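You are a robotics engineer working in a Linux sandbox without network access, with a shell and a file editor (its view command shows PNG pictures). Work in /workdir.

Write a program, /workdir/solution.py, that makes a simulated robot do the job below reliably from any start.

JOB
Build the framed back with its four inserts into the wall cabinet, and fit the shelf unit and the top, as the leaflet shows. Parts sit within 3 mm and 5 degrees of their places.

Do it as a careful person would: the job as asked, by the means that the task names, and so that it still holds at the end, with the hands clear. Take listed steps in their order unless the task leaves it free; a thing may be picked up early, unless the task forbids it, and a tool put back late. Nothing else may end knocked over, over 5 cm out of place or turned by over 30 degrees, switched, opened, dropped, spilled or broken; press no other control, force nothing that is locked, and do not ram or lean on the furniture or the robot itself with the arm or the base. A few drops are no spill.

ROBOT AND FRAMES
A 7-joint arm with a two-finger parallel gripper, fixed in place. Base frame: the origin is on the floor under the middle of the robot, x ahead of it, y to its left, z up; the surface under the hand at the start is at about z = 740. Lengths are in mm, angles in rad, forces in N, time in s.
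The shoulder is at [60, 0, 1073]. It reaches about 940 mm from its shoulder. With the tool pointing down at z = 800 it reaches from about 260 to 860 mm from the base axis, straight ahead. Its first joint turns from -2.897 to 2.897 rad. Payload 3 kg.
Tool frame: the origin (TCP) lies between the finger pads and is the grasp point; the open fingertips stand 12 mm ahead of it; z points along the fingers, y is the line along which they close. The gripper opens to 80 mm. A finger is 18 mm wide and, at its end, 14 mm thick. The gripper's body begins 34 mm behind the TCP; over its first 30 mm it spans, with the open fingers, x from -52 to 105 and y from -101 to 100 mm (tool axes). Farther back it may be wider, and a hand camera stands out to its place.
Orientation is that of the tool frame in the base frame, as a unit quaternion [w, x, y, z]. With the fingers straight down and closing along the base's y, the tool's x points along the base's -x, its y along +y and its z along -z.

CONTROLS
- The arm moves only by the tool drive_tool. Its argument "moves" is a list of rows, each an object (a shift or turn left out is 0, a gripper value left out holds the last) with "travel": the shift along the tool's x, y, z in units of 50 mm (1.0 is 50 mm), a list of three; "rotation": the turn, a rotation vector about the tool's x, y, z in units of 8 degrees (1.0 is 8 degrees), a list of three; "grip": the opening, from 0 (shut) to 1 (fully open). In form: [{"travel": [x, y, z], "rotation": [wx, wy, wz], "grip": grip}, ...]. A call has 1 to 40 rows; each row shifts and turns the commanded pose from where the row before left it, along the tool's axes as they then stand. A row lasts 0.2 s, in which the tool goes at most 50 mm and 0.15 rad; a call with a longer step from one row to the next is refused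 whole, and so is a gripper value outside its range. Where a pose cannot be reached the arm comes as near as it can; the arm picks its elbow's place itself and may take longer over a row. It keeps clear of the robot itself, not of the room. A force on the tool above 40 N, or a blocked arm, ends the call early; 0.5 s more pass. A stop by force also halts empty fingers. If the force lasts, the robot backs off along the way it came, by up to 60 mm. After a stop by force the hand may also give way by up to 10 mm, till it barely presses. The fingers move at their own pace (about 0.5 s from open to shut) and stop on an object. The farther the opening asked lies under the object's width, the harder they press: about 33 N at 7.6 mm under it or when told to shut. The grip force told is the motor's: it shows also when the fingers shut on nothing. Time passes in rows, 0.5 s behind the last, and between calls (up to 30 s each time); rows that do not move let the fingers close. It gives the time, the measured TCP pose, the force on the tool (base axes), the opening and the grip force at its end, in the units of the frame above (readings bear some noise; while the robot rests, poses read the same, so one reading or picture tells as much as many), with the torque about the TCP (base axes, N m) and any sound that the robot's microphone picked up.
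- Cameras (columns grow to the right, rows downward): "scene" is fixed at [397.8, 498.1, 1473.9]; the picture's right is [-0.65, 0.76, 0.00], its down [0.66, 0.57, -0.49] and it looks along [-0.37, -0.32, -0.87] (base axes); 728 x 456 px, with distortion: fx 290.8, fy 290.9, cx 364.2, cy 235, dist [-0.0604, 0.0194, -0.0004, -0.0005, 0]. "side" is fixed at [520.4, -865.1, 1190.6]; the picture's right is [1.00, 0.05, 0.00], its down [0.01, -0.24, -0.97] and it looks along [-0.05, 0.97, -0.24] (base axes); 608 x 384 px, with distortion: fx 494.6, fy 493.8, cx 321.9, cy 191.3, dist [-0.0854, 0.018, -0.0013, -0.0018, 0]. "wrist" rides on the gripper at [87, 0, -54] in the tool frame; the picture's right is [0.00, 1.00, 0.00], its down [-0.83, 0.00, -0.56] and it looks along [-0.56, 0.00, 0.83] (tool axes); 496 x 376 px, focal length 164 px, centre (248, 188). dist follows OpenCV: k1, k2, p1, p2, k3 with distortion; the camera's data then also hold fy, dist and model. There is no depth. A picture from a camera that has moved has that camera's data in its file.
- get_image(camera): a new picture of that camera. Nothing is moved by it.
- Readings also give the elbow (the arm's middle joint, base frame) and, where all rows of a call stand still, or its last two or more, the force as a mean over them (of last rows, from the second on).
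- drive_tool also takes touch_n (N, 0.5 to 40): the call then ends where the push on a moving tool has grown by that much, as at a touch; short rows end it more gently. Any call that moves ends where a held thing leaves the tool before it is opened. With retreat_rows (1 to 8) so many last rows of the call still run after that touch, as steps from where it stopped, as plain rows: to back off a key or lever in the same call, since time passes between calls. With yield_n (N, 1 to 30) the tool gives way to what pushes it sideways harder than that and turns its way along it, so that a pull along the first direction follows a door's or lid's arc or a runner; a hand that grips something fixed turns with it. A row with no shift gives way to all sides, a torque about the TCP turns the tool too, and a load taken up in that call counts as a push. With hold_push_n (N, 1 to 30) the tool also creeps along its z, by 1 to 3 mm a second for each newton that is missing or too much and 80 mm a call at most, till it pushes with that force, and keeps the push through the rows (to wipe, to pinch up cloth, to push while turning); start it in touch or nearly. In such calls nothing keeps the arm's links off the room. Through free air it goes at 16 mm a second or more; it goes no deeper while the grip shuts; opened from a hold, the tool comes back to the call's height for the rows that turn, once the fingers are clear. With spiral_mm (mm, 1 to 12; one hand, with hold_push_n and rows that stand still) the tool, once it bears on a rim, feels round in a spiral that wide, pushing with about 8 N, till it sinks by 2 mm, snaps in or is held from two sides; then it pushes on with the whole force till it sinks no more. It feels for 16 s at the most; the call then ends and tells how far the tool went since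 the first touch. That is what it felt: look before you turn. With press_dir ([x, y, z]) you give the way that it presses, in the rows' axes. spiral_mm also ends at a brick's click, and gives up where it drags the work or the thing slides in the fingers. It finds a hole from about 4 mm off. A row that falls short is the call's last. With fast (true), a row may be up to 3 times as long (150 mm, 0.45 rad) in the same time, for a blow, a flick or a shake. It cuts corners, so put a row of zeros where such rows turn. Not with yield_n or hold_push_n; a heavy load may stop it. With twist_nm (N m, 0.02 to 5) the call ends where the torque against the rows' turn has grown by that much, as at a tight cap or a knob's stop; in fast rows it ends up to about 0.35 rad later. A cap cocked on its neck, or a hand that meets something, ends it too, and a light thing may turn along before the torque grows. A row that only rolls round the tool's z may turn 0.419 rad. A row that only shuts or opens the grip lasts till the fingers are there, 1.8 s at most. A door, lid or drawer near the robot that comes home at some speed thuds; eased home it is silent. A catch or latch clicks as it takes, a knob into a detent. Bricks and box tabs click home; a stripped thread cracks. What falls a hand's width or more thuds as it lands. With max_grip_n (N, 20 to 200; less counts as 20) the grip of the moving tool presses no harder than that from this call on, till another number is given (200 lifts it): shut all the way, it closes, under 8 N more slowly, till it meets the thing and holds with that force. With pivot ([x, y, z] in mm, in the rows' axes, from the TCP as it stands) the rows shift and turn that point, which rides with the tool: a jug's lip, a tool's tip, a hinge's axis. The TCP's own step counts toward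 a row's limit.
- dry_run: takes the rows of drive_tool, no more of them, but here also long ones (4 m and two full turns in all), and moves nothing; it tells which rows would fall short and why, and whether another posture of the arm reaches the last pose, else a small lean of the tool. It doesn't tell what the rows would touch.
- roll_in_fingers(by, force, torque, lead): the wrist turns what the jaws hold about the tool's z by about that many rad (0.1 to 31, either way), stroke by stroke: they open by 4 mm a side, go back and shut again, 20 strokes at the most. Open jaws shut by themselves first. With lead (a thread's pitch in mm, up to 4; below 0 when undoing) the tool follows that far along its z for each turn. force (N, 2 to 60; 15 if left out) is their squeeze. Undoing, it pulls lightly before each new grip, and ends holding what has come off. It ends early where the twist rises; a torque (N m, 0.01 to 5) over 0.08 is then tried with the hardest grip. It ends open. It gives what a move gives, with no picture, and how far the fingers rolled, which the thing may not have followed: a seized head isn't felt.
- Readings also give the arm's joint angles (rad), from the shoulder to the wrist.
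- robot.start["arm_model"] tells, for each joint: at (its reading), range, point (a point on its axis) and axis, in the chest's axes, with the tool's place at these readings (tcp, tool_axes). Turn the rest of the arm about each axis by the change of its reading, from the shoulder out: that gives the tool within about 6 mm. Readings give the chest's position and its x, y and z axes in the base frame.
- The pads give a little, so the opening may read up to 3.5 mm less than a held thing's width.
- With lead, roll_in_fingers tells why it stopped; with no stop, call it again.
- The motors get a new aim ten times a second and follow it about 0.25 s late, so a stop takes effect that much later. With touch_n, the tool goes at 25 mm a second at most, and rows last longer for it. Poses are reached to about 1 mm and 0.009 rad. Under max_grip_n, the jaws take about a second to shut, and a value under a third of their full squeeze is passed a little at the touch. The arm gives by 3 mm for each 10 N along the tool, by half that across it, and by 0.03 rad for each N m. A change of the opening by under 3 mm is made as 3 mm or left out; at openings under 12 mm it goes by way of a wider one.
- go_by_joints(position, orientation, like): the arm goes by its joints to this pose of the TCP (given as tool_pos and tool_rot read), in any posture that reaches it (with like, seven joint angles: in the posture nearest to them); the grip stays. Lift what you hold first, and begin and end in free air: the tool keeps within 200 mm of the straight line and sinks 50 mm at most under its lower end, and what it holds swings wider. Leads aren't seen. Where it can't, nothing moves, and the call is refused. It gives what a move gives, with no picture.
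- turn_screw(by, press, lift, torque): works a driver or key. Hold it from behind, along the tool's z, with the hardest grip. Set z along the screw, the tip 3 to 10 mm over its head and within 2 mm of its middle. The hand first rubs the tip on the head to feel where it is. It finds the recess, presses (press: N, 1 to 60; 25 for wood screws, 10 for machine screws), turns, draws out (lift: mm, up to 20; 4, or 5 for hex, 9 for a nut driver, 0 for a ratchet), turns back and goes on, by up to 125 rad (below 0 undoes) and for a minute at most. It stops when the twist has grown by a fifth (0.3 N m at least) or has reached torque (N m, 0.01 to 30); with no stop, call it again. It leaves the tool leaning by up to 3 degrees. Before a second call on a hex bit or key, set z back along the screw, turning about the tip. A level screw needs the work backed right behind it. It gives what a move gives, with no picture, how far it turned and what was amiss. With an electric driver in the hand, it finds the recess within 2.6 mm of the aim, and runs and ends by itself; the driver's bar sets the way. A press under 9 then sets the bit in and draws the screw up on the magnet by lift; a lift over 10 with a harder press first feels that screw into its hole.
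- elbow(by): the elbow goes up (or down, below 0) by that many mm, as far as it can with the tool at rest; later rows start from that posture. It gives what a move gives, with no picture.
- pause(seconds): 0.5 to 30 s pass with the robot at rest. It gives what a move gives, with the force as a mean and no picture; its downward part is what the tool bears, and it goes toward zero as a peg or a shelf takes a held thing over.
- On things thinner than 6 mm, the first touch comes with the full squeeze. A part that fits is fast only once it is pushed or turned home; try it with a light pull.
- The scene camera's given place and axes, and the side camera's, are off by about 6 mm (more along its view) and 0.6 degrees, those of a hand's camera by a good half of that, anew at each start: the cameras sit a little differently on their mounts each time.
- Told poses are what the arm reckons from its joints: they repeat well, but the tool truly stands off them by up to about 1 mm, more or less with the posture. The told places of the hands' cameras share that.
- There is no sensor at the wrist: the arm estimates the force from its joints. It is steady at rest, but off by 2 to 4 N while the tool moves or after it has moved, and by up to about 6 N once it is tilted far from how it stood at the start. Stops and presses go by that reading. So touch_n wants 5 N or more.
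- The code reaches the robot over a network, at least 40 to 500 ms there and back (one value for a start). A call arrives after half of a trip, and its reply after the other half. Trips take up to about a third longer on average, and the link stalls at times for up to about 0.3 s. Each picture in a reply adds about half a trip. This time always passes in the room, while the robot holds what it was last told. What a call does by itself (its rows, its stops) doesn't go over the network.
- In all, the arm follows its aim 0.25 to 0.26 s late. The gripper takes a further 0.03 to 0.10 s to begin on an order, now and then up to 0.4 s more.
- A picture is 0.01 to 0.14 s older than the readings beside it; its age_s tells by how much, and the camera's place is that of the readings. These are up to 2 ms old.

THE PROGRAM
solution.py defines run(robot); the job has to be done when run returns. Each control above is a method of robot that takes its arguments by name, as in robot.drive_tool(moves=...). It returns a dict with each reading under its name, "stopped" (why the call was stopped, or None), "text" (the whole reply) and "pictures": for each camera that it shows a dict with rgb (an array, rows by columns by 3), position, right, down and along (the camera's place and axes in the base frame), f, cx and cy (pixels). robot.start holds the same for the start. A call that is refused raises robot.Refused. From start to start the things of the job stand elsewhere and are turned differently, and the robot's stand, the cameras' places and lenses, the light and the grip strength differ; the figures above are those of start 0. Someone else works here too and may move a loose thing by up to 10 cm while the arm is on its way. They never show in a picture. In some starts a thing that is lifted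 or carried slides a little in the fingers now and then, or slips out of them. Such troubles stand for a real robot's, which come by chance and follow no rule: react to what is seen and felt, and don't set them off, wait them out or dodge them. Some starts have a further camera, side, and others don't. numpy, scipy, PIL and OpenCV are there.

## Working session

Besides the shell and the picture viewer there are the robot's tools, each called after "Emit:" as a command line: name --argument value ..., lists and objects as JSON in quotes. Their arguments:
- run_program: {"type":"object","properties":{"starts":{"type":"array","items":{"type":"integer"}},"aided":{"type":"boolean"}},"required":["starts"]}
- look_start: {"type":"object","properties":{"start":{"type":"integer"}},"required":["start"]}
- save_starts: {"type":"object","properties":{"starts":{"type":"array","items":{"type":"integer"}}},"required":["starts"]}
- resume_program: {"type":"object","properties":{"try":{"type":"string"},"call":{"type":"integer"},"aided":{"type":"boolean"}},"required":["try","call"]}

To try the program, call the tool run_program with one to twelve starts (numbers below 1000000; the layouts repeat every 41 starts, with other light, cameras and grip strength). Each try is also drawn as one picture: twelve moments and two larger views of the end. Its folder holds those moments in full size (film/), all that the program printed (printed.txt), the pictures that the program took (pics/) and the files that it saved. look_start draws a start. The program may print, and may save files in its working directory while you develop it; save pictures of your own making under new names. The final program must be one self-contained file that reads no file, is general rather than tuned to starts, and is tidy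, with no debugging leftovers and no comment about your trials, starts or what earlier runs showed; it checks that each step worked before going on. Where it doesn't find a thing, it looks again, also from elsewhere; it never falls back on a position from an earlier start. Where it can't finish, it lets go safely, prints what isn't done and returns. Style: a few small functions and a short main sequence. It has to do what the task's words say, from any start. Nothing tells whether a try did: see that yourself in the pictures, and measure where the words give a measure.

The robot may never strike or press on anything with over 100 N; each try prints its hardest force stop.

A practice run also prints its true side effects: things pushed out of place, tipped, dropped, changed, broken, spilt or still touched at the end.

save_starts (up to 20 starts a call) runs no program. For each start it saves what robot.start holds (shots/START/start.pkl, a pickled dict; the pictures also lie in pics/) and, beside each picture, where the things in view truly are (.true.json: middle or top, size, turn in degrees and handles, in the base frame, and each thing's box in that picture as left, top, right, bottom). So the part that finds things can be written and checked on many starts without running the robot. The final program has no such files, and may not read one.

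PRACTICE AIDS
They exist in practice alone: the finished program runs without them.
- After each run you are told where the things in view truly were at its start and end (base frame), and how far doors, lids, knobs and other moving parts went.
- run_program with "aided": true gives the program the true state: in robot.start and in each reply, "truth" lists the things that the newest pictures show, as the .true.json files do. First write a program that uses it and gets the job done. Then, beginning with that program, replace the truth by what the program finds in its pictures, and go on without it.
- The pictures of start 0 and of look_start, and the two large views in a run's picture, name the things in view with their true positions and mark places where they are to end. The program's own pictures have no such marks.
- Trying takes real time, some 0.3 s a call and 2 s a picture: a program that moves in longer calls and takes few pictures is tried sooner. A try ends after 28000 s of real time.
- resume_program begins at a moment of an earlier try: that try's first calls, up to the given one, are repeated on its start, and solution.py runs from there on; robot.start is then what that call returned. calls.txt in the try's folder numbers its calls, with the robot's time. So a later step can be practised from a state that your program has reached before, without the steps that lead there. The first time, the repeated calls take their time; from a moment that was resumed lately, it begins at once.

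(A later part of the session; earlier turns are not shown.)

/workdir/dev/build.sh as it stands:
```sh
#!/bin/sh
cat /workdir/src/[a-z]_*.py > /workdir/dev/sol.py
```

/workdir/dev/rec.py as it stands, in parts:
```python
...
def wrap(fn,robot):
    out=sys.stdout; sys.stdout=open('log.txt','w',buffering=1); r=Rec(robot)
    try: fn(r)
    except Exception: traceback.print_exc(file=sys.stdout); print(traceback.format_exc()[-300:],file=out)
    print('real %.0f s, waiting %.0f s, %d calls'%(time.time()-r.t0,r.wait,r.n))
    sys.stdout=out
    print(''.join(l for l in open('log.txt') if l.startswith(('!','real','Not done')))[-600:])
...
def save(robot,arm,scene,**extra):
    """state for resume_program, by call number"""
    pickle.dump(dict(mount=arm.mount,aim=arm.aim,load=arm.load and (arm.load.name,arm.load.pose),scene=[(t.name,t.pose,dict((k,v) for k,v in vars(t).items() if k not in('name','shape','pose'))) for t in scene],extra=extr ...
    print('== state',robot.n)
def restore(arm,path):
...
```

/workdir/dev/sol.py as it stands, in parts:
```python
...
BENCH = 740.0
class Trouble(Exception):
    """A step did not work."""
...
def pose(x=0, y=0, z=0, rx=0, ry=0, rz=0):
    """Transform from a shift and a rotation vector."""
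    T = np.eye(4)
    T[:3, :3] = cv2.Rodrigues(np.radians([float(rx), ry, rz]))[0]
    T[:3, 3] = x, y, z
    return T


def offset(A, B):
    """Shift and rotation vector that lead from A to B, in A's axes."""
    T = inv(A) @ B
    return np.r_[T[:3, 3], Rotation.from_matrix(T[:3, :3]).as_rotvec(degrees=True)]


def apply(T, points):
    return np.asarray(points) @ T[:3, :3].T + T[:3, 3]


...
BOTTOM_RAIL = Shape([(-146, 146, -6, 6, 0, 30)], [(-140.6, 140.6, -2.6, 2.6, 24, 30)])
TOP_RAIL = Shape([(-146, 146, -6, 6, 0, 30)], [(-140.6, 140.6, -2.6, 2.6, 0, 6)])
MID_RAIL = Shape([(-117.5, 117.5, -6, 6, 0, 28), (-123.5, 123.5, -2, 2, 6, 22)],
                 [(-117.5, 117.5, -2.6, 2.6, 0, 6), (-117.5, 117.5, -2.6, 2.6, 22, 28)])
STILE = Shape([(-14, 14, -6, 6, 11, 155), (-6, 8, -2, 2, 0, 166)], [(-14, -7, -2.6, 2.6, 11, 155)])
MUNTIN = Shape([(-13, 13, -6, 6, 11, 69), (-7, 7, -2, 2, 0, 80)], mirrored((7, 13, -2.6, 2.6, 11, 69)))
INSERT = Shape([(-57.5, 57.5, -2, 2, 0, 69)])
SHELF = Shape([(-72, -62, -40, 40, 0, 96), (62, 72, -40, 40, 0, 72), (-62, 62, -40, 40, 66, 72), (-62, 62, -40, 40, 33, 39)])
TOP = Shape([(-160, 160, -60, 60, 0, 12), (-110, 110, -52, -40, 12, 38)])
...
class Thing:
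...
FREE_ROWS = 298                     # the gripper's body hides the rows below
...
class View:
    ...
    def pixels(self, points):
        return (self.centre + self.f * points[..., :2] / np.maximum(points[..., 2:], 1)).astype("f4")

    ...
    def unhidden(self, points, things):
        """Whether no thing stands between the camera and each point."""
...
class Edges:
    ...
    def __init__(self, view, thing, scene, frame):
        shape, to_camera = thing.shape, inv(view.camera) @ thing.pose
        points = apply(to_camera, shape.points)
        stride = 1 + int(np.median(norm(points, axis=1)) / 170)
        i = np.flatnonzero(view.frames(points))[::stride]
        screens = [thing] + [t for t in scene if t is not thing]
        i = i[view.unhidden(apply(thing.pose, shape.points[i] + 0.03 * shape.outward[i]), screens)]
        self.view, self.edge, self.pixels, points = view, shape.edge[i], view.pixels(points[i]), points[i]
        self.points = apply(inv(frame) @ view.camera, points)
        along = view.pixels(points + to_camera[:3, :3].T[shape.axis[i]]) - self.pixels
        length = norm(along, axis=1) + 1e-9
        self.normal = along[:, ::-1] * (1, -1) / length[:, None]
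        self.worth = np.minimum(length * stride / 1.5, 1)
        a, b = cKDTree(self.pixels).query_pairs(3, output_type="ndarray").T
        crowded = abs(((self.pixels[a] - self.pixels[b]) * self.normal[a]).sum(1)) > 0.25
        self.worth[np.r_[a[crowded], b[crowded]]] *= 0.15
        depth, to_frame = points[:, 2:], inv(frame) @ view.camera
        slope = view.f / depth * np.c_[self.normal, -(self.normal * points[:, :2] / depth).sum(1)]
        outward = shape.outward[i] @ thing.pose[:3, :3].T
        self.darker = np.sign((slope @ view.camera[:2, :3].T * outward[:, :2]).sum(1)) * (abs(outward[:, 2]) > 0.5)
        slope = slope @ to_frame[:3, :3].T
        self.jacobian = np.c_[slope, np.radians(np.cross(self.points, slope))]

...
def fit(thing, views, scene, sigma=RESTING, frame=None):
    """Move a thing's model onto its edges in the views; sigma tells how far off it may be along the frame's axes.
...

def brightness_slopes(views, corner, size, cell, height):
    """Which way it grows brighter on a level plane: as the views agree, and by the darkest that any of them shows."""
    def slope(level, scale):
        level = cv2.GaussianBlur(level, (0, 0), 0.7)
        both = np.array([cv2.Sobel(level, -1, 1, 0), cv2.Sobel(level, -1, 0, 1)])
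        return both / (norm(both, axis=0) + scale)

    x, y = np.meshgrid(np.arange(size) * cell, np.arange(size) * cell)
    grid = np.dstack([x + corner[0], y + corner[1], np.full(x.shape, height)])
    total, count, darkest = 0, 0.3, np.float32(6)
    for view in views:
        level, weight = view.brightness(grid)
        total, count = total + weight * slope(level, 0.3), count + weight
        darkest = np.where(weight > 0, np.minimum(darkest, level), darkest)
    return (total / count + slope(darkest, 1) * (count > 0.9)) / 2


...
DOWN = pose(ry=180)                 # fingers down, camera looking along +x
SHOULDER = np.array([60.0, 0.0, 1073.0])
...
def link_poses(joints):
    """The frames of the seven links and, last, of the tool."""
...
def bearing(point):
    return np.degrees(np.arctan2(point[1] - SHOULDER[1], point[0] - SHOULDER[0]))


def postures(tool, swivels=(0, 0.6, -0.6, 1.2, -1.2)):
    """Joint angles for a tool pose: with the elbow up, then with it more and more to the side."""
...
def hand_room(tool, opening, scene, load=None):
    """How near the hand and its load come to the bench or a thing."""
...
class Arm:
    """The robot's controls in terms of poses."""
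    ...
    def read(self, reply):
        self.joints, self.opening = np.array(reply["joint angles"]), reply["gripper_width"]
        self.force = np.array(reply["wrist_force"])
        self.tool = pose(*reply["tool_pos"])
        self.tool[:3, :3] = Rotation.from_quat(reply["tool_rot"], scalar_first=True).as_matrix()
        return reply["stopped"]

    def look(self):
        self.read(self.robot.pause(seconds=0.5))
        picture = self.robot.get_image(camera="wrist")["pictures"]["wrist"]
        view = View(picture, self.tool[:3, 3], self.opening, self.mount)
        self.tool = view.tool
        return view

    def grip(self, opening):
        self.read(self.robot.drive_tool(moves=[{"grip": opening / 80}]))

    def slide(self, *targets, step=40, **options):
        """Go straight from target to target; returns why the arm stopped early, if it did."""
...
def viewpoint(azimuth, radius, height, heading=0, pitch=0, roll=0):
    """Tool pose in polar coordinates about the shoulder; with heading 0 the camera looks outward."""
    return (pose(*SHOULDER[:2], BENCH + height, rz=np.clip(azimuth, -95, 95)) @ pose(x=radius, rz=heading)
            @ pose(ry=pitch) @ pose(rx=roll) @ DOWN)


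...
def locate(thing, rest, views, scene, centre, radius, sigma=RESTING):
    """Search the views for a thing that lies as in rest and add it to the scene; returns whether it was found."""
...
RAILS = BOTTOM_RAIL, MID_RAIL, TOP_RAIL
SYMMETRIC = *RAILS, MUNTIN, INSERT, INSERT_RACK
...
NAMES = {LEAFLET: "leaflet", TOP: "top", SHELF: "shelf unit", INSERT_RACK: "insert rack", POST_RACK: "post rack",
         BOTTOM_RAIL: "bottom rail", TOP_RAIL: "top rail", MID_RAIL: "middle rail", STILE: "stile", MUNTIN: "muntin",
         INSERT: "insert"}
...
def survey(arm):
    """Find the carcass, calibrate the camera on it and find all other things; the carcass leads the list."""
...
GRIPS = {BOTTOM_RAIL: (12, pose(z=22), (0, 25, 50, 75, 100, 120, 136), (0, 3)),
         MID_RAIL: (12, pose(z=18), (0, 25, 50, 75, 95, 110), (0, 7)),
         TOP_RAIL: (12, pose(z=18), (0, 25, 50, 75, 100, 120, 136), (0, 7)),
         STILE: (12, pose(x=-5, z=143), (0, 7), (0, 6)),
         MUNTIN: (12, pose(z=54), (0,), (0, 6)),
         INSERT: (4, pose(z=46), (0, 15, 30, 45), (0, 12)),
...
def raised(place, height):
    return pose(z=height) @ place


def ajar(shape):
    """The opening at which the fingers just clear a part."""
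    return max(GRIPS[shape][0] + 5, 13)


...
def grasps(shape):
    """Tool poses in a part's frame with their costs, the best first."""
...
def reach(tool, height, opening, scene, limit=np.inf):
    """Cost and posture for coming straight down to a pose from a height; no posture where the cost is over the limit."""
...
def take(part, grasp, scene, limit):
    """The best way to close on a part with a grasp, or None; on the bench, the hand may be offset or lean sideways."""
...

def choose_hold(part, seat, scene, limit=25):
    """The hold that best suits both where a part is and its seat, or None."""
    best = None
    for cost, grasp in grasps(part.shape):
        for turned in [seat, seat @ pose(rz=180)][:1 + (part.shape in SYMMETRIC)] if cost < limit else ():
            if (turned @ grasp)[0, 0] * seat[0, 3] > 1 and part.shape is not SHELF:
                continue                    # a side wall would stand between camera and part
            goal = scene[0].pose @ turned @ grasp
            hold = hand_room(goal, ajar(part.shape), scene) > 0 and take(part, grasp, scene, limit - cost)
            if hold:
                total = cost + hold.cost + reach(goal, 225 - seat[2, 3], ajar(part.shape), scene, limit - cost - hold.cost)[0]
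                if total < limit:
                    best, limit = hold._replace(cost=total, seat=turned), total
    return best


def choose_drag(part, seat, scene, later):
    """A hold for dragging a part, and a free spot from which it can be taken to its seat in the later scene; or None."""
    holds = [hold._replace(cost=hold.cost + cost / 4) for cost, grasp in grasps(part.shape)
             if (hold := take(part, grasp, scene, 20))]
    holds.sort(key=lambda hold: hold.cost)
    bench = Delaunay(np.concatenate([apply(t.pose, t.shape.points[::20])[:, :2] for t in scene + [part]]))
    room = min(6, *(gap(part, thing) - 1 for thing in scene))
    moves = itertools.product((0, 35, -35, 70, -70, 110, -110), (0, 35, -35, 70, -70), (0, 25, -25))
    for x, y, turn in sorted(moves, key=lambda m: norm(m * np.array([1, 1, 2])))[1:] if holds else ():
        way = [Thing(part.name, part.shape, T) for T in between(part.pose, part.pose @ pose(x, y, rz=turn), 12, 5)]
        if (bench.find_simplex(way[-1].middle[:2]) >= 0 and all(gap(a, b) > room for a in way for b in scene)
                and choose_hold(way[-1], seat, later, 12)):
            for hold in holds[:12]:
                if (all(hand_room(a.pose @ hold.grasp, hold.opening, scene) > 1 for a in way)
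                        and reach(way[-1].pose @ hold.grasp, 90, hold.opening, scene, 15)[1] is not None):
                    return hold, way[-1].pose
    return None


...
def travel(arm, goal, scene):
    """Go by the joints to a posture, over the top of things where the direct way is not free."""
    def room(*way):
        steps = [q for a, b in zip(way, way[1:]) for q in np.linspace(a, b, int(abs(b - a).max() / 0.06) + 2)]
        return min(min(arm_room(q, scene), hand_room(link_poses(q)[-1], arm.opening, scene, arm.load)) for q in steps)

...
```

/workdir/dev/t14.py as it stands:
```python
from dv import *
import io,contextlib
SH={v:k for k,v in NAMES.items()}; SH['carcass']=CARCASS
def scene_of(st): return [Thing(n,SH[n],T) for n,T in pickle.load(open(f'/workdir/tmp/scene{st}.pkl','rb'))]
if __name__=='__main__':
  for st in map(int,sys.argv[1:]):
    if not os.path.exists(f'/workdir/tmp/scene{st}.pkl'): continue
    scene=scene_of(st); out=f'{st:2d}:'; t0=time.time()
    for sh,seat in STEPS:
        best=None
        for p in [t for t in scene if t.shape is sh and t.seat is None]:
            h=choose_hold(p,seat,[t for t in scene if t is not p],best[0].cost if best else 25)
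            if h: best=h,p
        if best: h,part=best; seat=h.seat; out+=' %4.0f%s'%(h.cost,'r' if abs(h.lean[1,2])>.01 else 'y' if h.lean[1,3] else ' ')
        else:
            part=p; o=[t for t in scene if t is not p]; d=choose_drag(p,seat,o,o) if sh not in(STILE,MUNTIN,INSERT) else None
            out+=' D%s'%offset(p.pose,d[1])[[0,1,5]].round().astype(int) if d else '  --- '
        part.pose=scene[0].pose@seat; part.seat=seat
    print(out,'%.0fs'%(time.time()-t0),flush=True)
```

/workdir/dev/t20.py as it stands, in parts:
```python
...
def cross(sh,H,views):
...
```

View /workdir/tmp/a.png

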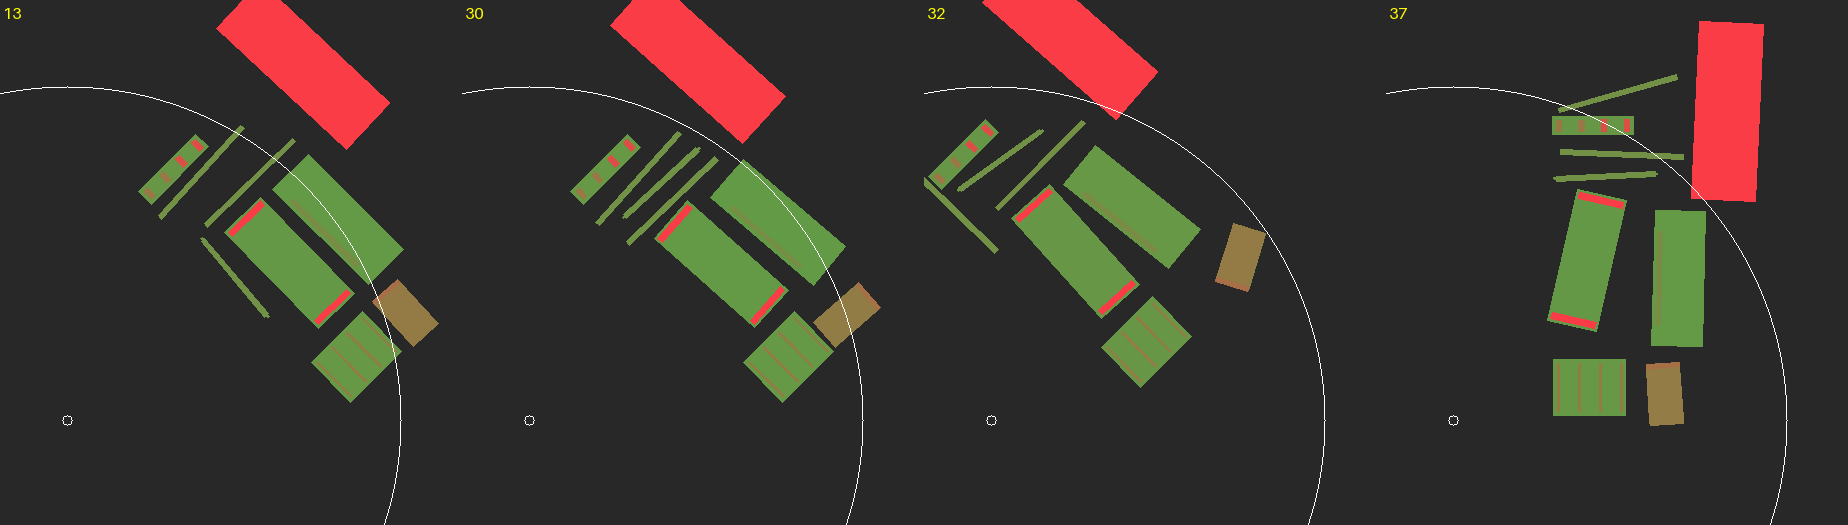

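```bash
cd /workdir
python - <<'EOF'
p='src/b_vision.py'; s=open(p).read()
s=s.replace("""        self.points = apply(inv(frame) @ view.camera, points)
""","").replace("np.cross(self.points, slope)","np.cross(apply(to_frame, points), slope)")
s=s.replace("def brightness_slopes(",'''def slipped(load, views, scene):
    """Pose in the hand of a flat part that may have slid or pivoted. It is seen edge-on, so only its cross edges tell."""
    shape, view, held = load.shape, views[-1], Thing(load.name, load.shape, views[-1].tool @ load.pose)
    i = (shape.axis == 1) & (abs(shape.points[:, 1]) < 5.2)
    i[i] = view.unhidden(apply(held.pose, shape.points[i] + 0.03 * shape.outward[i]), [held] + scene)
    if not i.any():
        return load.pose
    slips = np.array(list(itertools.product(np.arange(-26 if views[1:] else -1, 3, 0.25), np.arange(-12, 12, 0.25))))
    pads = pose(*inv(load.pose)[:3, 3])
    places = load.pose @ pads @ np.array([pose(z=z, ry=pivot) for z, pivot in slips]) @ inv(pads)
    seen = inv(view.mount) @ places
    u, evidence = view.pixels(shape.points[i] @ seen[:, :3, :3].transpose(0, 2, 1) + seen[:, None, :3, 3]), 1
    for image in (cv2.blur(v.image, (3, 1)) for v in views):
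        step = norm(cv2.remap(cv2.Sobel(image, -1, 0, 1, ksize=1), u, None, cv2.INTER_CUBIC), axis=2)
        contrast = step / (norm(cv2.remap(image, u, None, cv2.INTER_LINEAR), axis=2) + 50)
        evidence = np.minimum(evidence, np.where(u[..., 1] < FREE_ROWS + 8, contrast / (contrast + 0.1), 0.25))
    merit = evidence.mean(1) - abs(slips) @ (0.002, 0.004)
    gain = merit.max() - merit[(abs(slips) <= (0.75, 0.5)).all(1)].max()
    print("   slip", slips[merit.argmax()], "%.2f +%.2f" % (merit.max(), gain))
    return places[merit.argmax()] if gain > 0.1 / len(views) else load.pose


def brightness_slopes(''')
open(p,'w').write(s)
p='src/e_planning.py'; s=open(p).read()
s=s.replace("(0, 7), (0, 6)),\n         MUNTIN","(0, 7), (0, 6, 13)),\n         MUNTIN")
old=s[s.index("def choose_hold("):s.index("def choose_drag(")]
new='''def choose_hold(part, seats, scene, limit):
    """The hold that best suits both where a part is and one of its seats, or None."""
    best, opening = None, ajar(part.shape)
    seats = [seat @ pose(rz=turn) for seat in seats for turn in (0, 180)[:1 + (part.shape in SYMMETRIC)]]
    for (cost, grasp), seat in itertools.product(grasps(part.shape), seats):
        cost += 8 * ((seat @ grasp)[0, 0] * seat[0, 3] > 20)        # a side wall stands between camera and part
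        goal = scene[0].pose @ seat @ grasp
        if cost < limit and hand_room(goal, opening, scene) > 0 and (hold := take(part, grasp, scene, limit - cost)):
            cost += hold.cost + reach(goal, 225 - seat[2, 3], opening, scene, limit - cost - hold.cost)[0]
            if cost < limit:
                best, limit = hold._replace(cost=cost, seat=seat), cost
    return best


'''
s=s.replace(old,new).replace("def choose_drag(part, seat, scene, later)","def choose_drag(part, seats, scene)").replace("choose_hold(way[-1], seat, later, 12)","choose_hold(way[-1], seats, scene, 12)").replace(" in the later scene; or None","; or None")
open(p,'w').write(s)
EOF
cat > src/f_handling.py <<'EOF'
# ---------------------------------------------------------------- handling

BACK = -46                          # the middle plane of the framed back, in the carcass's frame
FLAT = STILE, MUNTIN, INSERT
STEPS = [(BOTTOM_RAIL, [pose(0, BACK, 7)]),
         (STILE, [pose(-132, BACK, 26, rz=180), pose(132, BACK, 26)]),
         (MUNTIN, [pose(0, BACK, 26)]),
         (INSERT, [pose(-65.5, BACK, 31), pose(65.5, BACK, 31)]),
         (MID_RAIL, [pose(0, BACK, 95)]),
         (SHELF, [pose(67, 6.2, 10)]),
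         (MUNTIN, [pose(0, BACK, 112)]),
         (INSERT, [pose(-65.5, BACK, 117), pose(65.5, BACK, 117)]),
         (TOP_RAIL, [pose(0, BACK, 181)]),
         (TOP, [pose(0, 0, 205)])]


def without(part, scene):
    return [thing for thing in scene if thing is not part]


def steer(arm, target, **options):
    """Bring the load, or else the tool, to a pose, making good what the moves before missed by."""
    held = arm.load.pose if arm.load else np.eye(4)
    stopped = arm.slide(pose(*arm.lag) @ target @ inv(held), step=6, **options)
    if not stopped:
        arm.lag = (arm.lag + 0.6 * (target - arm.tool @ held)[:3, 3]).clip(-1, 1) * (1, 1, 0)
    return stopped


def refit(thing, view, scene, tight, loose, frame=None):
    """Fit a thing that has probably stayed put; the loose fit counts only where it is clearly a better one."""
    moved = Thing(thing.name, thing.shape, thing.pose)
    before, others = thing.pose, without(thing, scene)
    score, moved_score = fit(thing, [view], others, tight, frame), fit(moved, [view], others, loose, frame)
    F = pose(*thing.middle) if frame is None else frame
    print("   fit %s %.2f" % (thing.name, score), offset(F, thing.pose @ inv(before) @ F), "%.2f" % moved_score, offset(F, moved.pose @ inv(before) @ F))
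    if moved_score > score + 0.04:
        thing.pose = moved.pose
    return max(score, moved_score)


def track_load(arm, views, scene):
    """Bring the load's pose in the hand up to date; returns the load as a thing in the room."""
    load = arm.load
    if load.shape in FLAT:
        load.pose = slipped(load, views, scene)
    held = Thing(load.name, load.shape, arm.tool @ load.pose)
    pads = held.pose @ pose(*inv(load.pose)[:3, 3])
    if load.shape in FLAT:
        score = fit(held, views[-1:], scene, (0.01, 0.5, 0.01, 0.3, 0.01, 0.3), pads)
        print("   held %.2f" % score, offset(arm.tool @ load.pose, held.pose))
    elif load.shape in RAILS:
        refit(held, views[-1], scene, (0.01, 0.5, 0.2, 0.3, 0.1, 0.3), (0.01, 0.5, 5, 0.3, 2.5, 0.3), pads)
    else:
        refit(held, views[-1], scene, (0.7, 0.7, 0.7, 0.7, 0.7, 0.3), (1.5, 1.5, 5, 3, 3, 0.5), pads)
    load.pose = inv(arm.tool) @ held.pose
    return held


def observe(arm, scene, *earlier):
    """Take a picture and bring the load and the cabinet up to date; an earlier view of the same hold helps."""
    view, carcass = arm.look(), scene[0]
    screens = scene + [track_load(arm, [*earlier, view], scene)] if arm.load else scene
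    refit(carcass, view, screens, (0.6, 0.6, 0.4, 0.01, 0.01, 0.15), (3, 3, 0.6, 0.01, 0.01, 1))
    for thing in scene:
        if thing.seat is not None:
            thing.pose = carcass.pose @ thing.seat
    return view


def misplaced(place, seat, carcass):
    """How far a pose is off a seat, in the carcass's axes."""
    origin = carcass.pose @ pose(*seat[:3, 3])
    return offset(origin, place @ inv(carcass.pose @ seat) @ origin)


def find_again(arm, thing, scene):
    """Look for a thing around the place where it was."""
    azimuth, radius = bearing(thing.middle), min(norm((thing.middle - SHOULDER)[:2]), 660)
    tools = [viewpoint(azimuth, radius, 320, heading) for heading in (-70, 0, 70)]
    views = []
    for joints in (q for tool in tools for q in itertools.islice(postures(tool), 1)):
        travel(arm, joints, scene)
        views.append(arm.look())
    before = thing.pose
    if fit(thing, views, scene) < 0.75 and not locate(thing, pose(z=BENCH), views, scene, thing.middle, 180):
        raise Trouble(f"the {thing.name} is not found")
    print("! found again", thing.name, offset(before, thing.pose))


def seize(arm, part, hold, scene):
    """Close the fingers on a part; returns whether they hold it."""
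    travel(arm, hold.joints, scene)
    arm.grip(hold.opening)
    before = part.pose
    views = [arm.look()]
    score = fit(part, views, scene)
    print("   far fit %.2f" % score, offset(before, part.pose))
    if score > 0.55:
        arm.lag[:] = 0
        arm.slide(raised(part.pose @ hold.grasp @ hold.lean, 40))
        before = part.pose
        score = fit(part, views + [arm.look()], scene, (1, 1, 0.7, 0.15, 0.15, 0.5))
        print("   near fit %.2f" % score, offset(before, part.pose))
    if score > 0.55 and not steer(arm, part.pose @ hold.grasp @ hold.lean, touch_n=8):
        arm.grip(0)
        missed = offset(part.pose @ hold.grasp @ hold.lean, arm.tool)
        print("   gripped", arm.opening, missed)
        if abs(arm.opening - GRIPS[part.shape][0]) < 2.5:
            arm.load = Thing(part.name, part.shape, inv(hold.grasp @ pose(missed[0], 0, missed[2], ry=missed[4])))
            scene.remove(part)
            return True
        arm.grip(hold.opening)
    arm.slide(link_poses(hold.joints)[-1])
    return False


def release(arm, part, scene):
    """Open the fingers and draw them off upward."""
    arm.grip(ajar(part.shape))
    part.pose, arm.load = arm.tool @ arm.load.pose, None
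    scene.append(part)
    arm.slide(raised(arm.tool, 30), step=10)
    arm.slide(raised(arm.aim, 50))


def fetch(arm, part, seats, scene):
    """Pick a part up, after dragging it clear if it lies badly; returns the seat that the hold suits."""
    for _ in range(5):
        others = without(part, scene)
        hold = choose_hold(part, seats, others, 15)
        drag = None if hold or part.shape in FLAT else choose_drag(part, seats, others)
        hold = drag[0] if drag else hold or choose_hold(part, seats, others, 28)
        if not hold:
            break
        print("   hold", part.name, round(hold.cost, 1), offset(DOWN, hold.grasp), offset(np.eye(4), hold.lean), drag and offset(part.pose, drag[1]))
        if not seize(arm, part, hold, scene):
            find_again(arm, part, scene)
        elif drag:
            arm.slide(raised(drag[1], 0.5) @ inv(arm.load.pose), step=6, touch_n=10)
            release(arm, part, scene)
        else:
            if arm.slide(raised(arm.aim, 30), step=10, touch_n=20):
                print("! stuck")
            arm.slide(raised(arm.aim, 60))
            return hold.seat
    raise Trouble(f"the {part.name} cannot be picked up")


def legs(shape, seat):
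    """The way into a seat, as legs of (x, y, z, turn) offsets from it; the first leg only leads to the start."""
    def gate(height, to, x=0):
        return [(x, 0, z, 0) for z in (height + 7, height + 4, to)]

    out, stiles = np.sign(seat[0, 3]), 181 - seat[2, 3]
    if shape in (BOTTOM_RAIL, TOP_RAIL):    # in from behind, one end first
        return [[(-2, -22, 15, 3)], [(-2, -10, 15, 3), (1.5, -10, 15, 3), (1.5, -4, 15, 0), (0.5, 0.5, 15, 0)],
                [(0, 0, 14, 0), (0, 0, 2 + 4 * (shape is TOP_RAIL), 0)], [(0, 0, -3, 0)]]
    if shape is STILE:                      # into the groove, then along it to the mortise
        return [[(-3 * out, 0, 26, 0)], gate(11, 7, -3 * out), [(out, 0, 7, 0), (out / 2, 0, -3, 0)]]
    if shape is MID_RAIL:
        return [[(0, 0, 102, 0)], gate(86, 81.5), [(0, 0, 75, 0)], gate(11, -3)]
    if shape is INSERT and stiles > 100:    # into the stile's groove, then outward past the muntin's tenon
        return [[(-2 * out, 0, 167, 0)], gate(150, 145, -2 * out), [(out, 0, 90, 0)] + gate(75, 70, out),
                [(out, 0, 59, 0)], gate(6, -3)]
    if shape is INSERT:
        return [[(out / 2, 0, 92, 0)], gate(75, 70, out / 2), [(out / 2, 0, 59, 0)], gate(6, -3)]
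    if shape is SHELF:
        return [[(-4, 0, 24, 0)], gate(4, -3)]
    return [[(0, 0, 26, 0)], gate(11 if shape is MUNTIN else 8, -3)]


def waypoint(carcass, seat, x, y, z, turn=0):
    """A part's pose at an offset from its seat. The back can tip backward, so its parts keep a little to the front."""
    origin = pose(*seat[:3, 3])
    return carcass.pose @ origin @ pose(x, y + 0.15 * (seat[1, 3] == BACK), z, rz=turn) @ inv(origin) @ seat


def height_left(arm, seat, carcass):
    """How far the highest point of the load's lower side is above its seat."""
    shape = arm.load.shape
    corners = list(itertools.product(*np.c_[shape.low, shape.high][:2], [0]))
    return apply(inv(carcass.pose @ seat) @ arm.tool @ arm.load.pose, corners)[:, 2].max()


def jiggle(arm, carcass):
    """Work the load to and fro under a light push."""
    shifts = [(0, 0), (0, -1.4), (1.8, -0.5), (0, 1), (-1.8, -0.5), (0, -1.4), (0, 0.8), (0, 0)]
    arm.slide(*[pose(*carcass.pose[:3, :3] @ (x, y, -2)) @ arm.aim for x, y in shifts], step=1.5)


def follow(arm, leg, nudge, seat, scene):
    """Take the load along a leg of its way in, up to where it meets something."""
    carcass = scene[0]
    for point in leg:
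        for attempt in range(2):
            stopped = steer(arm, waypoint(carcass, seat, *np.add(point, nudge)), touch_n=8)
            off = misplaced(arm.tool @ arm.load.pose, seat, carcass)
            print("   at", np.add(point, nudge), off, "STOP" if stopped else "")
            if not stopped:
                break
            if off[2] < 1.3 or off[2] > 13 or attempt:
                return
            jiggle(arm, carcass)


def place(arm, seat, scene):
    """Take the load into its seat; where it is held up, back off and try a little to the side."""
    way, carcass = legs(arm.load.shape, seat), scene[0]
    start = waypoint(carcass, seat, *way[0][0]) @ inv(arm.load.pose)
    travel(arm, reach(start, max(40, 240 - seat[2, 3] - way[0][0][2]), arm.opening, scene[1:1])[1], scene)
    view = arm.look()
    arm.slide(raised(arm.aim, -20))
    view = observe(arm, scene, view)
    arm.lag[:] = 0
    arm.slide(waypoint(carcass, seat, *way[0][0]) @ inv(arm.load.pose), step=25, touch_n=10)
    observe(arm, scene, view)
    for before, leg in zip(way, way[1:]):
        for x, y in ((0, 0), (0, -0.7), (0, 0.6), (1, -0.2), (-1, -0.2), (0, -1.3)):
            follow(arm, leg, (x, y, 0, 0), seat, scene)
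            view = observe(arm, scene)
            left = height_left(arm, seat, carcass)
            print("   end", misplaced(arm.tool @ arm.load.pose, seat, carcass), "left %.1f" % left)
            if left < max(0, leg[-1][2]) + 2.3:
                break
            print("   RETRY")
            arm.slide(raised(arm.aim, 8))
            observe(arm, scene, view)
        else:
            raise Trouble(f"the {arm.load.name} does not go in")


def inspect(arm, part, scene):
    """Look at the cabinet from before or behind; returns how far a part is off its seat, or None if it isn't seen."""
    carcass, choices = scene[0], []
    for heading, pitch in itertools.product((-90, -60, -120, 90, 60, 120)[:3 if part.shape is SHELF else 6], (-30, -10)):
        tool = carcass.pose @ pose(part.seat[0, 3] / 2, BACK, 270, rz=heading) @ pose(x=-90, ry=pitch) @ DOWN
        cost, joints = reach(tool, 0, arm.opening, scene)
        if joints is not None:
            choices.append((cost + (pitch + 30) / 5 + abs(abs(heading) - 90) / 15 + abs(joints - arm.joints).max(), joints))
    travel(arm, min(choices, key=lambda c: c[0])[1], scene)
    view = observe(arm, scene)
    for thing in scene:
        if thing.seat is not None:
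            twin = Thing(thing.name, thing.shape, thing.pose)
            score = fit(twin, [view], without(thing, scene), (1, 0.5, 2.5, 0.3, 1, 0.2))
            if thing is part or score < 0.5 or abs(misplaced(twin.pose, thing.seat, carcass)).max() > 1.2:
                print("   seen", thing.name, "%.2f" % score, misplaced(twin.pose, thing.seat, carcass))


def install(arm, shape, seats, scene):
    """Put the farthest loose part of a shape into one of the seats."""
    part = max((t for t in scene if t.shape is shape and t.seat is None), key=lambda t: norm(t.middle - SHOULDER))
    seat = fetch(arm, part, seats, scene)
    place(arm, seat, scene)
    release(arm, part, scene)
    part.seat = seat
    inspect(arm, part, scene)


def free(seats, scene):
    return [seat for seat in seats if all(t.seat is None or norm((t.seat - seat)[:3, 3]) > 1 for t in scene)]
EOF
cat > solution.py <<'EOF'
import sys; sys.path.insert(0,'/workdir/dev')
from ex import *
RESUME=None
def main(robot):
    arm=Arm(robot)
    scene=rec.restore(arm,RESUME)[0] if RESUME else survey(arm)
    for shape,seats in STEPS:
        while [s for s in seats if all(t.seat is None or t.shape is not shape or norm((t.seat-s)[:3,3])>1 for t in scene)]:
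            k=sum(t.seat is not None for t in scene)
            rec.save(robot,arm,scene); print('STEP',k,NAMES[shape])
            try: install(arm,shape,[s for s in seats if all(t.seat is None or t.shape is not shape or norm((t.seat-s)[:3,3])>1 for t in scene)],scene)
            except Trouble as e: print('! step',k,e); rec.save(robot,arm,scene); return
    print('! done')
def run(robot): rec.wrap(main,robot)
EOF
dev/build.sh; cd dev; python -c "
from t14 import *
sc=scene_of(1); p=[t for t in sc if t.shape is BOTTOM_RAIL][0]; print(choose_hold(p,STEPS[0][1],without(p,sc),15).cost)"; python -m pyflakes sol.py 2>&1 | head
```

```text
4.374790289041755
python3.13: No module named pyflakes
```

Emit:
run_program --starts '[3,17,18]'

```text
start 3: the program ran to its end; ended at 751 s after 568 calls; force stops 0; side effects: none; picture: runs/022_start3/film.png
truly, at the start (base frame, mm): 
truly, at the end (base frame, mm): wall cabinet carcass middle [458.0, 242.0, 847.0], turned -50.0 degrees; long rail middle [423.0, 212.0, 762.0], turned -49.0 degrees; long rail middle [423.0, 212.0, 936.0], turned 131.0 degrees; tenoned rail middle [423.0, 212.0, 849.0], turned 131.0 degrees; long stile middle [337.0, 312.0, 849.0], turned 131.0 degrees; short muntin middle [423.0, 212.0, 892.0], turned -50.0 degrees; long stile middle [509.0, 111.0, 849.0], turned -51.0 degrees; short muntin middle [423.0, 212.0, 806.0], turned -49.0 degrees; cherry insert middle [466.0, 162.0, 805.0], turned -49.0 degrees; cherry insert middle [380.0, 262.0, 805.0], turned -49.0 degrees; cherry insert middle [381.0, 261.0, 891.0], turned -49.0 degrees; cherry insert middle [466.0, 162.0, 891.0], turned 131.0 degrees; shelf unit middle [507.0, 195.0, 798.0], turned -50.0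 degrees; cabinet top board middle [458.0, 241.0, 964.0], turned -50.0 degrees; split insert middle [849.0, 252.0, 742.0], turned -45.0 degrees
! done
real 974 s, waiting 921 s, 568 calls

start 17: the program ran to its end; ended at 872 s after 559 calls; force stops 0; side effects: none; picture: runs/022_start17/film.png
truly, at the start (base frame, mm): 
truly, at the end (base frame, mm): wall cabinet carcass middle [459.0, 310.0, 847.0], turned -29.0 degrees; long rail middle [437.0, 270.0, 762.0], turned 151.0 degrees; long rail middle [437.0, 270.0, 936.0], turned -29.0 degrees; tenoned rail middle [437.0, 270.0, 849.0], turned 151.0 degrees; long stile middle [321.0, 334.0, 849.0], turned 152.0 degrees; short muntin middle [437.0, 270.0, 892.0], turned -27.0 degrees; long stile middle [553.0, 206.0, 849.0], turned -30.0 degrees; short muntin middle [437.0, 270.0, 806.0], turned -29.0 degrees; cherry insert middle [379.0, 302.0, 805.0], turned -29.0 degrees; cherry insert middle [495.0, 238.0, 805.0], turned 151.0 degrees; cherry insert middle [380.0, 302.0, 891.0], turned -29.0 degrees; cherry insert middle [494.0, 239.0, 891.0], turned -29.0 degrees; shelf unit middle [521.0, 283.0, 798.0], turned -29.0 degrees; cabinet top board middle [459.0, 310.0, 964.0], turned -29.0 degrees
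! done
real 1146 s, waiting 1092 s, 559 calls

start 18: the program ran to its end; ended at 378 s after 290 calls; force stops 0; side effects: wc insert1 is still touched; picture: runs/022_start18/film.png
truly, at the start (base frame, mm): 
truly, at the end (base frame, mm): 
! step 5 the insert does not go in
real 488 s, waiting 448 s, 290 calls
```

View /workdir/runs/022_start3/film.png

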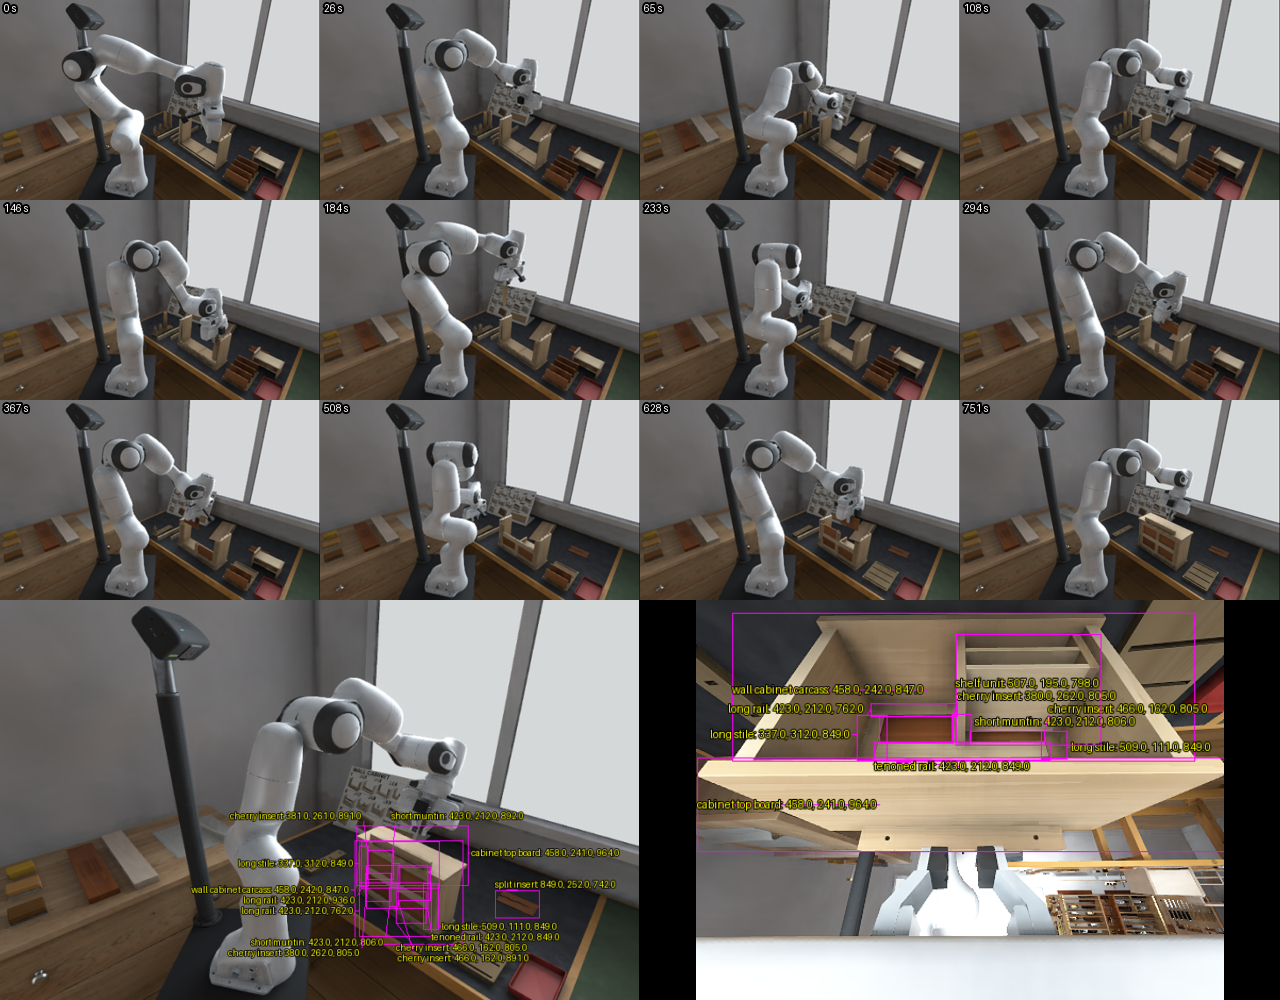

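```bash
cd /workdir
cat > dev/brief.sh <<'EOF'
#!/bin/sh
# one line per step
for r in "$@"; do echo "== $r"; awk '
/^STEP/ {if(l)print l; l=$2" "$3}
/^   hold/ {match($0,/[0-9.]+ \[/); l=l" c"substr($0,RSTART,RLENGTH-2); if($NF!="None") l=l"DRAG"}
/RETRY/ {l=l" R"h}
/^   end/ {h=$NF}
/STOP/ {split($0,a,"["); split(a[3],b," "); if(b[3]+0>1.3) l=l" s"int(b[3])}
/^   slip/ {if($NF+0>=0.05) l=l" slip"$2$3$4$5$NF}
/^   seen/ {x=$0; sub(/ *seen /,"",x); gsub(/  +/," ",x); l=l" | "x}
/^!|Traceback|REFUSED/ {l=l" "$0}
END {print l}' /workdir/runs/$r/log.txt; done
EOF
chmod +x dev/brief.sh; dev/brief.sh 022_start3 022_start17 022_start18 | cut -c1-260
```

```text
== 022_start3
0 bottom c10.1 | bottom rail 0.90 [ 0.06 0.02 0.11 0.1 -0.08 0.01]
1 stile c4.3 | stile 0.65 [-0.12 -0.04 2.67 0.05 0.05 -0.01]
2 stile c3.1 | stile 0.69 [-0.36 -0.42 -1.41 0.02 -0.02 0.02] | stile 0.60 [ 0.51 0.86 2.43 0.67 -0.43 0.01]
3 muntin c2.5 slip[-1.75-0.25]0.68+0.11+0.11 | stile 0.65 [-0.45 -0.78 4.06 -0.01 -0.04 0.01] | stile 0.71 [-0.78 -0.68 2.54 -0.22 0.19 0. ] | muntin 0.76 [-0.49 0. 0.07 0.2 -0.09 0. ]
4 insert c7.2 slip[-0.25-2.75]0.53+0.20+0.20 R150.4 s4 | bottom rail 0.62 [-0.01 0.07 -1.33 -0.44 0.44 0.05] | stile 0.59 [ 0.79 0.85 3.27 0.26 -0.16 -0. ] | stile 0.74 [ 1.72 3.13 1.13 1.59 -1.3 -0.02] | muntin 0.74 [-0.85 -0.46 2.44 0.18 -0.17 0. ] | insert 
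5 insert c10.2 | bottom rail 0.46 [ 0.33 0.46 -2.15 0.57 -0.62 -0.07] | stile 0.68 [ 0.66 0.48 4.13 0.03 -0.01 -0.02] | muntin 0.80 [ 0.63 0.33 3.71 0.12 -0.07 0. ] | insert 0.37 [ 0.16 0.17 -1.22 -0.16 0.14 -0. ] | insert 0.48 [-0.23 -0.2 -0.54 -0.44 0.44 0.0
6 middle c4.6 R81.3 | bottom rail 0.45 [ 0.35 0.5 -2.43 0.56 -0.61 -0.07] | stile 0.61 [ 0.76 0.74 4.66 0.13 -0.06 -0.01] | stile 0.64 [-0.36 -0.15 2.14 0.06 -0.07 0. ] | insert 0.00 [-0. 0. 0. -0. 0. 0.] | insert 0.00 [ 0. 0. 0. -0. 0. 0.] | middle rail 0.89 
7 shelf c0.0 | bottom rail 0.33 [ 0.27 0.44 -2.87 0.15 -0.19 -0.03] | stile 0.61 [ 0.85 0.79 3.53 0.2 -0.11 -0.01] | stile 0.81 [-1.7 -1.96 0.7 -1.05 0.73 0.01] | insert 0.00 [-0. -0. 0. -0. -0. -0.] | insert 0.00 [-0. -0. -0. -0. -0. -0.] | shelf unit 0.91 [ 
8 muntin c0.0 | bottom rail 0.40 [ 0.08 0.07 0.09 0.3 -0.32 -0.03] | stile 0.65 [-0.71 -0.82 3.92 -0.45 0.48 -0. ] | stile 0.71 [-0.19 -0.19 1.81 0.04 -0.15 -0. ] | insert 0.00 [ 0. 0. 0. -0. 0. 0.] | insert 0.00 [-0. -0. 0. -0. 0. 0.] | muntin 0.76 [-0.05 0.1
9 insert c3.3 slip[-0.25-8.25]0.63+0.11+0.11 R76.9 slip[0.759.5]0.69+0.34 slip[-0.75-9.5]0.58+0.05 slip[-0.5-9.25]0.58+0.06+0.06 slip[0.-9.]0.63+0.38 R6.8 s1 | bottom rail 0.42 [ 0.25 0.37 -2.13 0.28 -0.32 -0.04] | stile 0.69 [-0.01 -0.48 2.49 -0.16 0.15 -0.01
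10 insert c1.0 | bottom rail 0.40 [ 0.09 0.06 0.38 0.42 -0.43 -0.05] | stile 0.65 [-0.64 -0.7 4.47 -0.34 0.38 -0. ] | stile 0.69 [ 0.03 -0.36 2.14 0.01 -0.04 -0. ] | insert 0.00 [-0. -0. -0. 0. -0. -0.] | insert 0.00 [-0. -0. 0. 0. -0. -0.] | muntin 0.77 [-0.4
11 top c2.9 | bottom rail 0.48 [ 0.33 0.47 -2.41 0.49 -0.54 -0.06] | stile 0.80 [-0.2 -0.88 1.78 -0.38 0.24 -0.01] | insert 0.00 [ 0. 0. 0. -0. 0. 0.] | insert 0.00 [-0. -0. 0. -0. 0. 0.] | insert 0.00 [-0. -0. 0. -0. 0. 0.] | insert 0.00 [-0. -0. 0. -0. 0. -0
12 top c1.6 | bottom rail 0.62 [ 0.08 0.25 -2.64 -0.42 0.42 0.04] | stile 0.76 [ 0.76 0.43 -1.53 0.2 -0.11 -0.01] | insert 0.00 [-0. -0. -0. -0. -0. 0.] | insert 0.00 [-0. -0. 0. -0. -0. 0.] | muntin 0.00 [-0. -0. 0. -0. -0. 0.] | insert 0.00 [-0. 0. -0. -0. -
== 022_start17
0 bottom c8.4 | bottom rail 0.87 [ 0.13 0.11 -0.68 -0.04 -0.01 -0.01]
1 stile c4.1 | stile 0.83 [-0.56 -0.03 -0.16 -0.04 0.1 -0.01]
2 stile c3.1 | stile 0.50 [-0.27 -0.14 0.18 0.08 -0.11 0.01] | stile 0.46 [ 1. 0.43 0.09 0.22 -0.46 0.01]
3 muntin c2.5 s9 | stile 0.45 [ 0.06 0.02 3.2 0.04 -0.02 -0. ] | muntin 0.59 [ 0.15 0.24 -0.2 0.04 -0.09 0. ]
4 insert c3.3 slip[1.752.25]0.41+0.08+0.08 s1 | bottom rail 0.42 [ 0.07 0.07 -0.58 0.03 -0.09 -0.01] | stile 0.48 [-0.1 -0.09 2.46 -0.01 0.09 -0. ] | insert 0.56 [ 0.16 0.11 -1.04 0.04 -0.13 -0.01]
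5 insert c3.5 slip[1.256.25]0.40+0.08+0.08 slip[1.57.]0.46+0.10 s4 | bottom rail 0.36 [ 0.26 -0.65 -1.57 -0.14 0.33 -0.08] | stile 0.41 [ 0.39 -0.04 0.18 -0.1 0.32 -0. ] | stile 0.66 [-2.72 -1.9 1.46 -0.07 0.09 0.04] | muntin 0.71 [-0.15 -0.19 1.32 0.01 -0.04 
6 middle c5.9 R79.3 R79.3 | bottom rail 0.38 [ 0.24 0.19 -1.26 0.28 -0.59 -0.04] | stile 0.43 [-0.79 -0.45 0.26 -0.18 0.35 0. ] | stile 0.58 [ 2.44 2.13 0.97 1.19 -1.61 -0. ] | insert 0.00 [ 0. 0. 0. 0. -0. -0.] | insert 0.00 [ 0. -0. 0. 0. 0. -0.] | middle ra
7 shelf c0.0 | bottom rail 0.22 [ 0.13 0.11 -0.83 0.13 -0.28 -0.02] | stile 0.55 [-0.19 0.19 2.18 0.23 -0.46 0.01] | insert 0.00 [-0. 0. 0. 0. -0. -0.] | insert 0.00 [ 0. 0. -0. -0. 0. 0.] | shelf unit 0.82 [-0. -0.02 0.15 -0.28 -0.04 -0.03]
8 muntin c0.0 | bottom rail 0.18 [ 0.12 0.11 -0.98 0.1 -0.21 -0.02] | stile 0.47 [-1.18 -0.68 0.4 -0.32 0.59 0. ] | stile 0.49 [ 1.15 0.53 -0.79 0.34 -0.91 -0.01] | insert 0.00 [ 0. 0. -0. -0. 0. 0.] | insert 0.00 [ 0. 0. -0. 0. 0. 0.] | muntin 0.77 [-0.33 -0.
9 insert c1.0 | bottom rail 0.24 [ 0.21 0.16 -1.17 0.24 -0.52 -0.03] | stile 0.46 [-0.55 -0.35 0.09 -0.15 0.25 0. ] | stile 0.43 [ 1.01 0.48 1.67 0.37 -0.86 -0. ] | insert 0.00 [0. 0. 0. 0. 0. 0.] | insert 0.00 [ 0. 0. 0. 0. -0. 0.] | insert 0.37 [-0.02 -0.01 
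10 insert c0.0 | bottom rail 0.42 [-1.21 -0.12 0.17 -0.11 0.23 0.09] | stile 0.70 [-1.29 -0.21 1.02 -0.04 0.07 -0.01] | stile 0.51 [-0.84 -0.58 1.23 -0.04 0.07 0.03] | insert 0.00 [-0. -0. -0. 0. -0. -0.] | insert 0.00 [-0. 0. 0. 0. 0. -0.] | middle rail 0.75 
11 top c2.8 s1 R2.5 | bottom rail 0.30 [ 0.3 0.23 -1.61 0.34 -0.72 -0.05] | insert 0.00 [ 0. -0. 0. -0. 0. -0.] | insert 0.00 [ 0. -0. -0. -0. -0. -0.] | insert 0.00 [ 0. -0. 0. -0. 0. -0.] | insert 0.00 [ 0. -0. 0. -0. 0. -0.] | top rail 0.63 [-0.27 0.09 0.4 
12 top c1.6 | bottom rail 0.32 [ 0.29 0.27 -2.38 0.22 -0.49 -0.04] | stile 0.10 [-0.45 -0.25 -0.01 -0.05 0.09 0. ] | stile 0.55 [ 0.33 0.62 -3.98 0.19 -0.04 -0. ] | insert 0.00 [ 0. 0. 0. -0. 0. 0.] | insert 0.00 [ 0. -0. -0. 0. 0. 0.] | muntin 0.00 [ 0. 0. -0
== 022_start18
0 bottom c5.3 | bottom rail 0.89 [-0.06 -0.1 0.2 -0.03 -0.01 -0.01]
1 stile c5.4 slip[0.2.75]0.58+0.07+0.07 | stile 0.51 [ 0.68 0.38 -0.36 0.18 -0.3 -0.01]
2 stile c3.1 | stile 0.69 [-2.62 -2.56 0.64 -0.1 0.01 0.04] | stile 0.75 [-1.48 -0.71 0.18 -0.3 0.22 -0. ]
3 muntin c2.5 | muntin 0.67 [-0.27 0.03 -0.45 0.05 -0.11 0. ]
4 insert c3.6 slip[2.25-2.5]+0.05 slip[1.751.25]0.48+0.08+0.08 | bottom rail 0.42 [ 0.01 0.01 0.21 -0.02 -0.01 -0. ] | insert 0.69 [ 0.03 0.01 0.09 -0.07 0.06 -0. ]
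5 insert c5.7 slip[1.75-0.75]0.35+0.09 s150 R150.9 s151 R151.5 s150 R151.2 s151 R151.8 s151 R151.6 s150 R151.0 ! step 5 the insert does not go in
```

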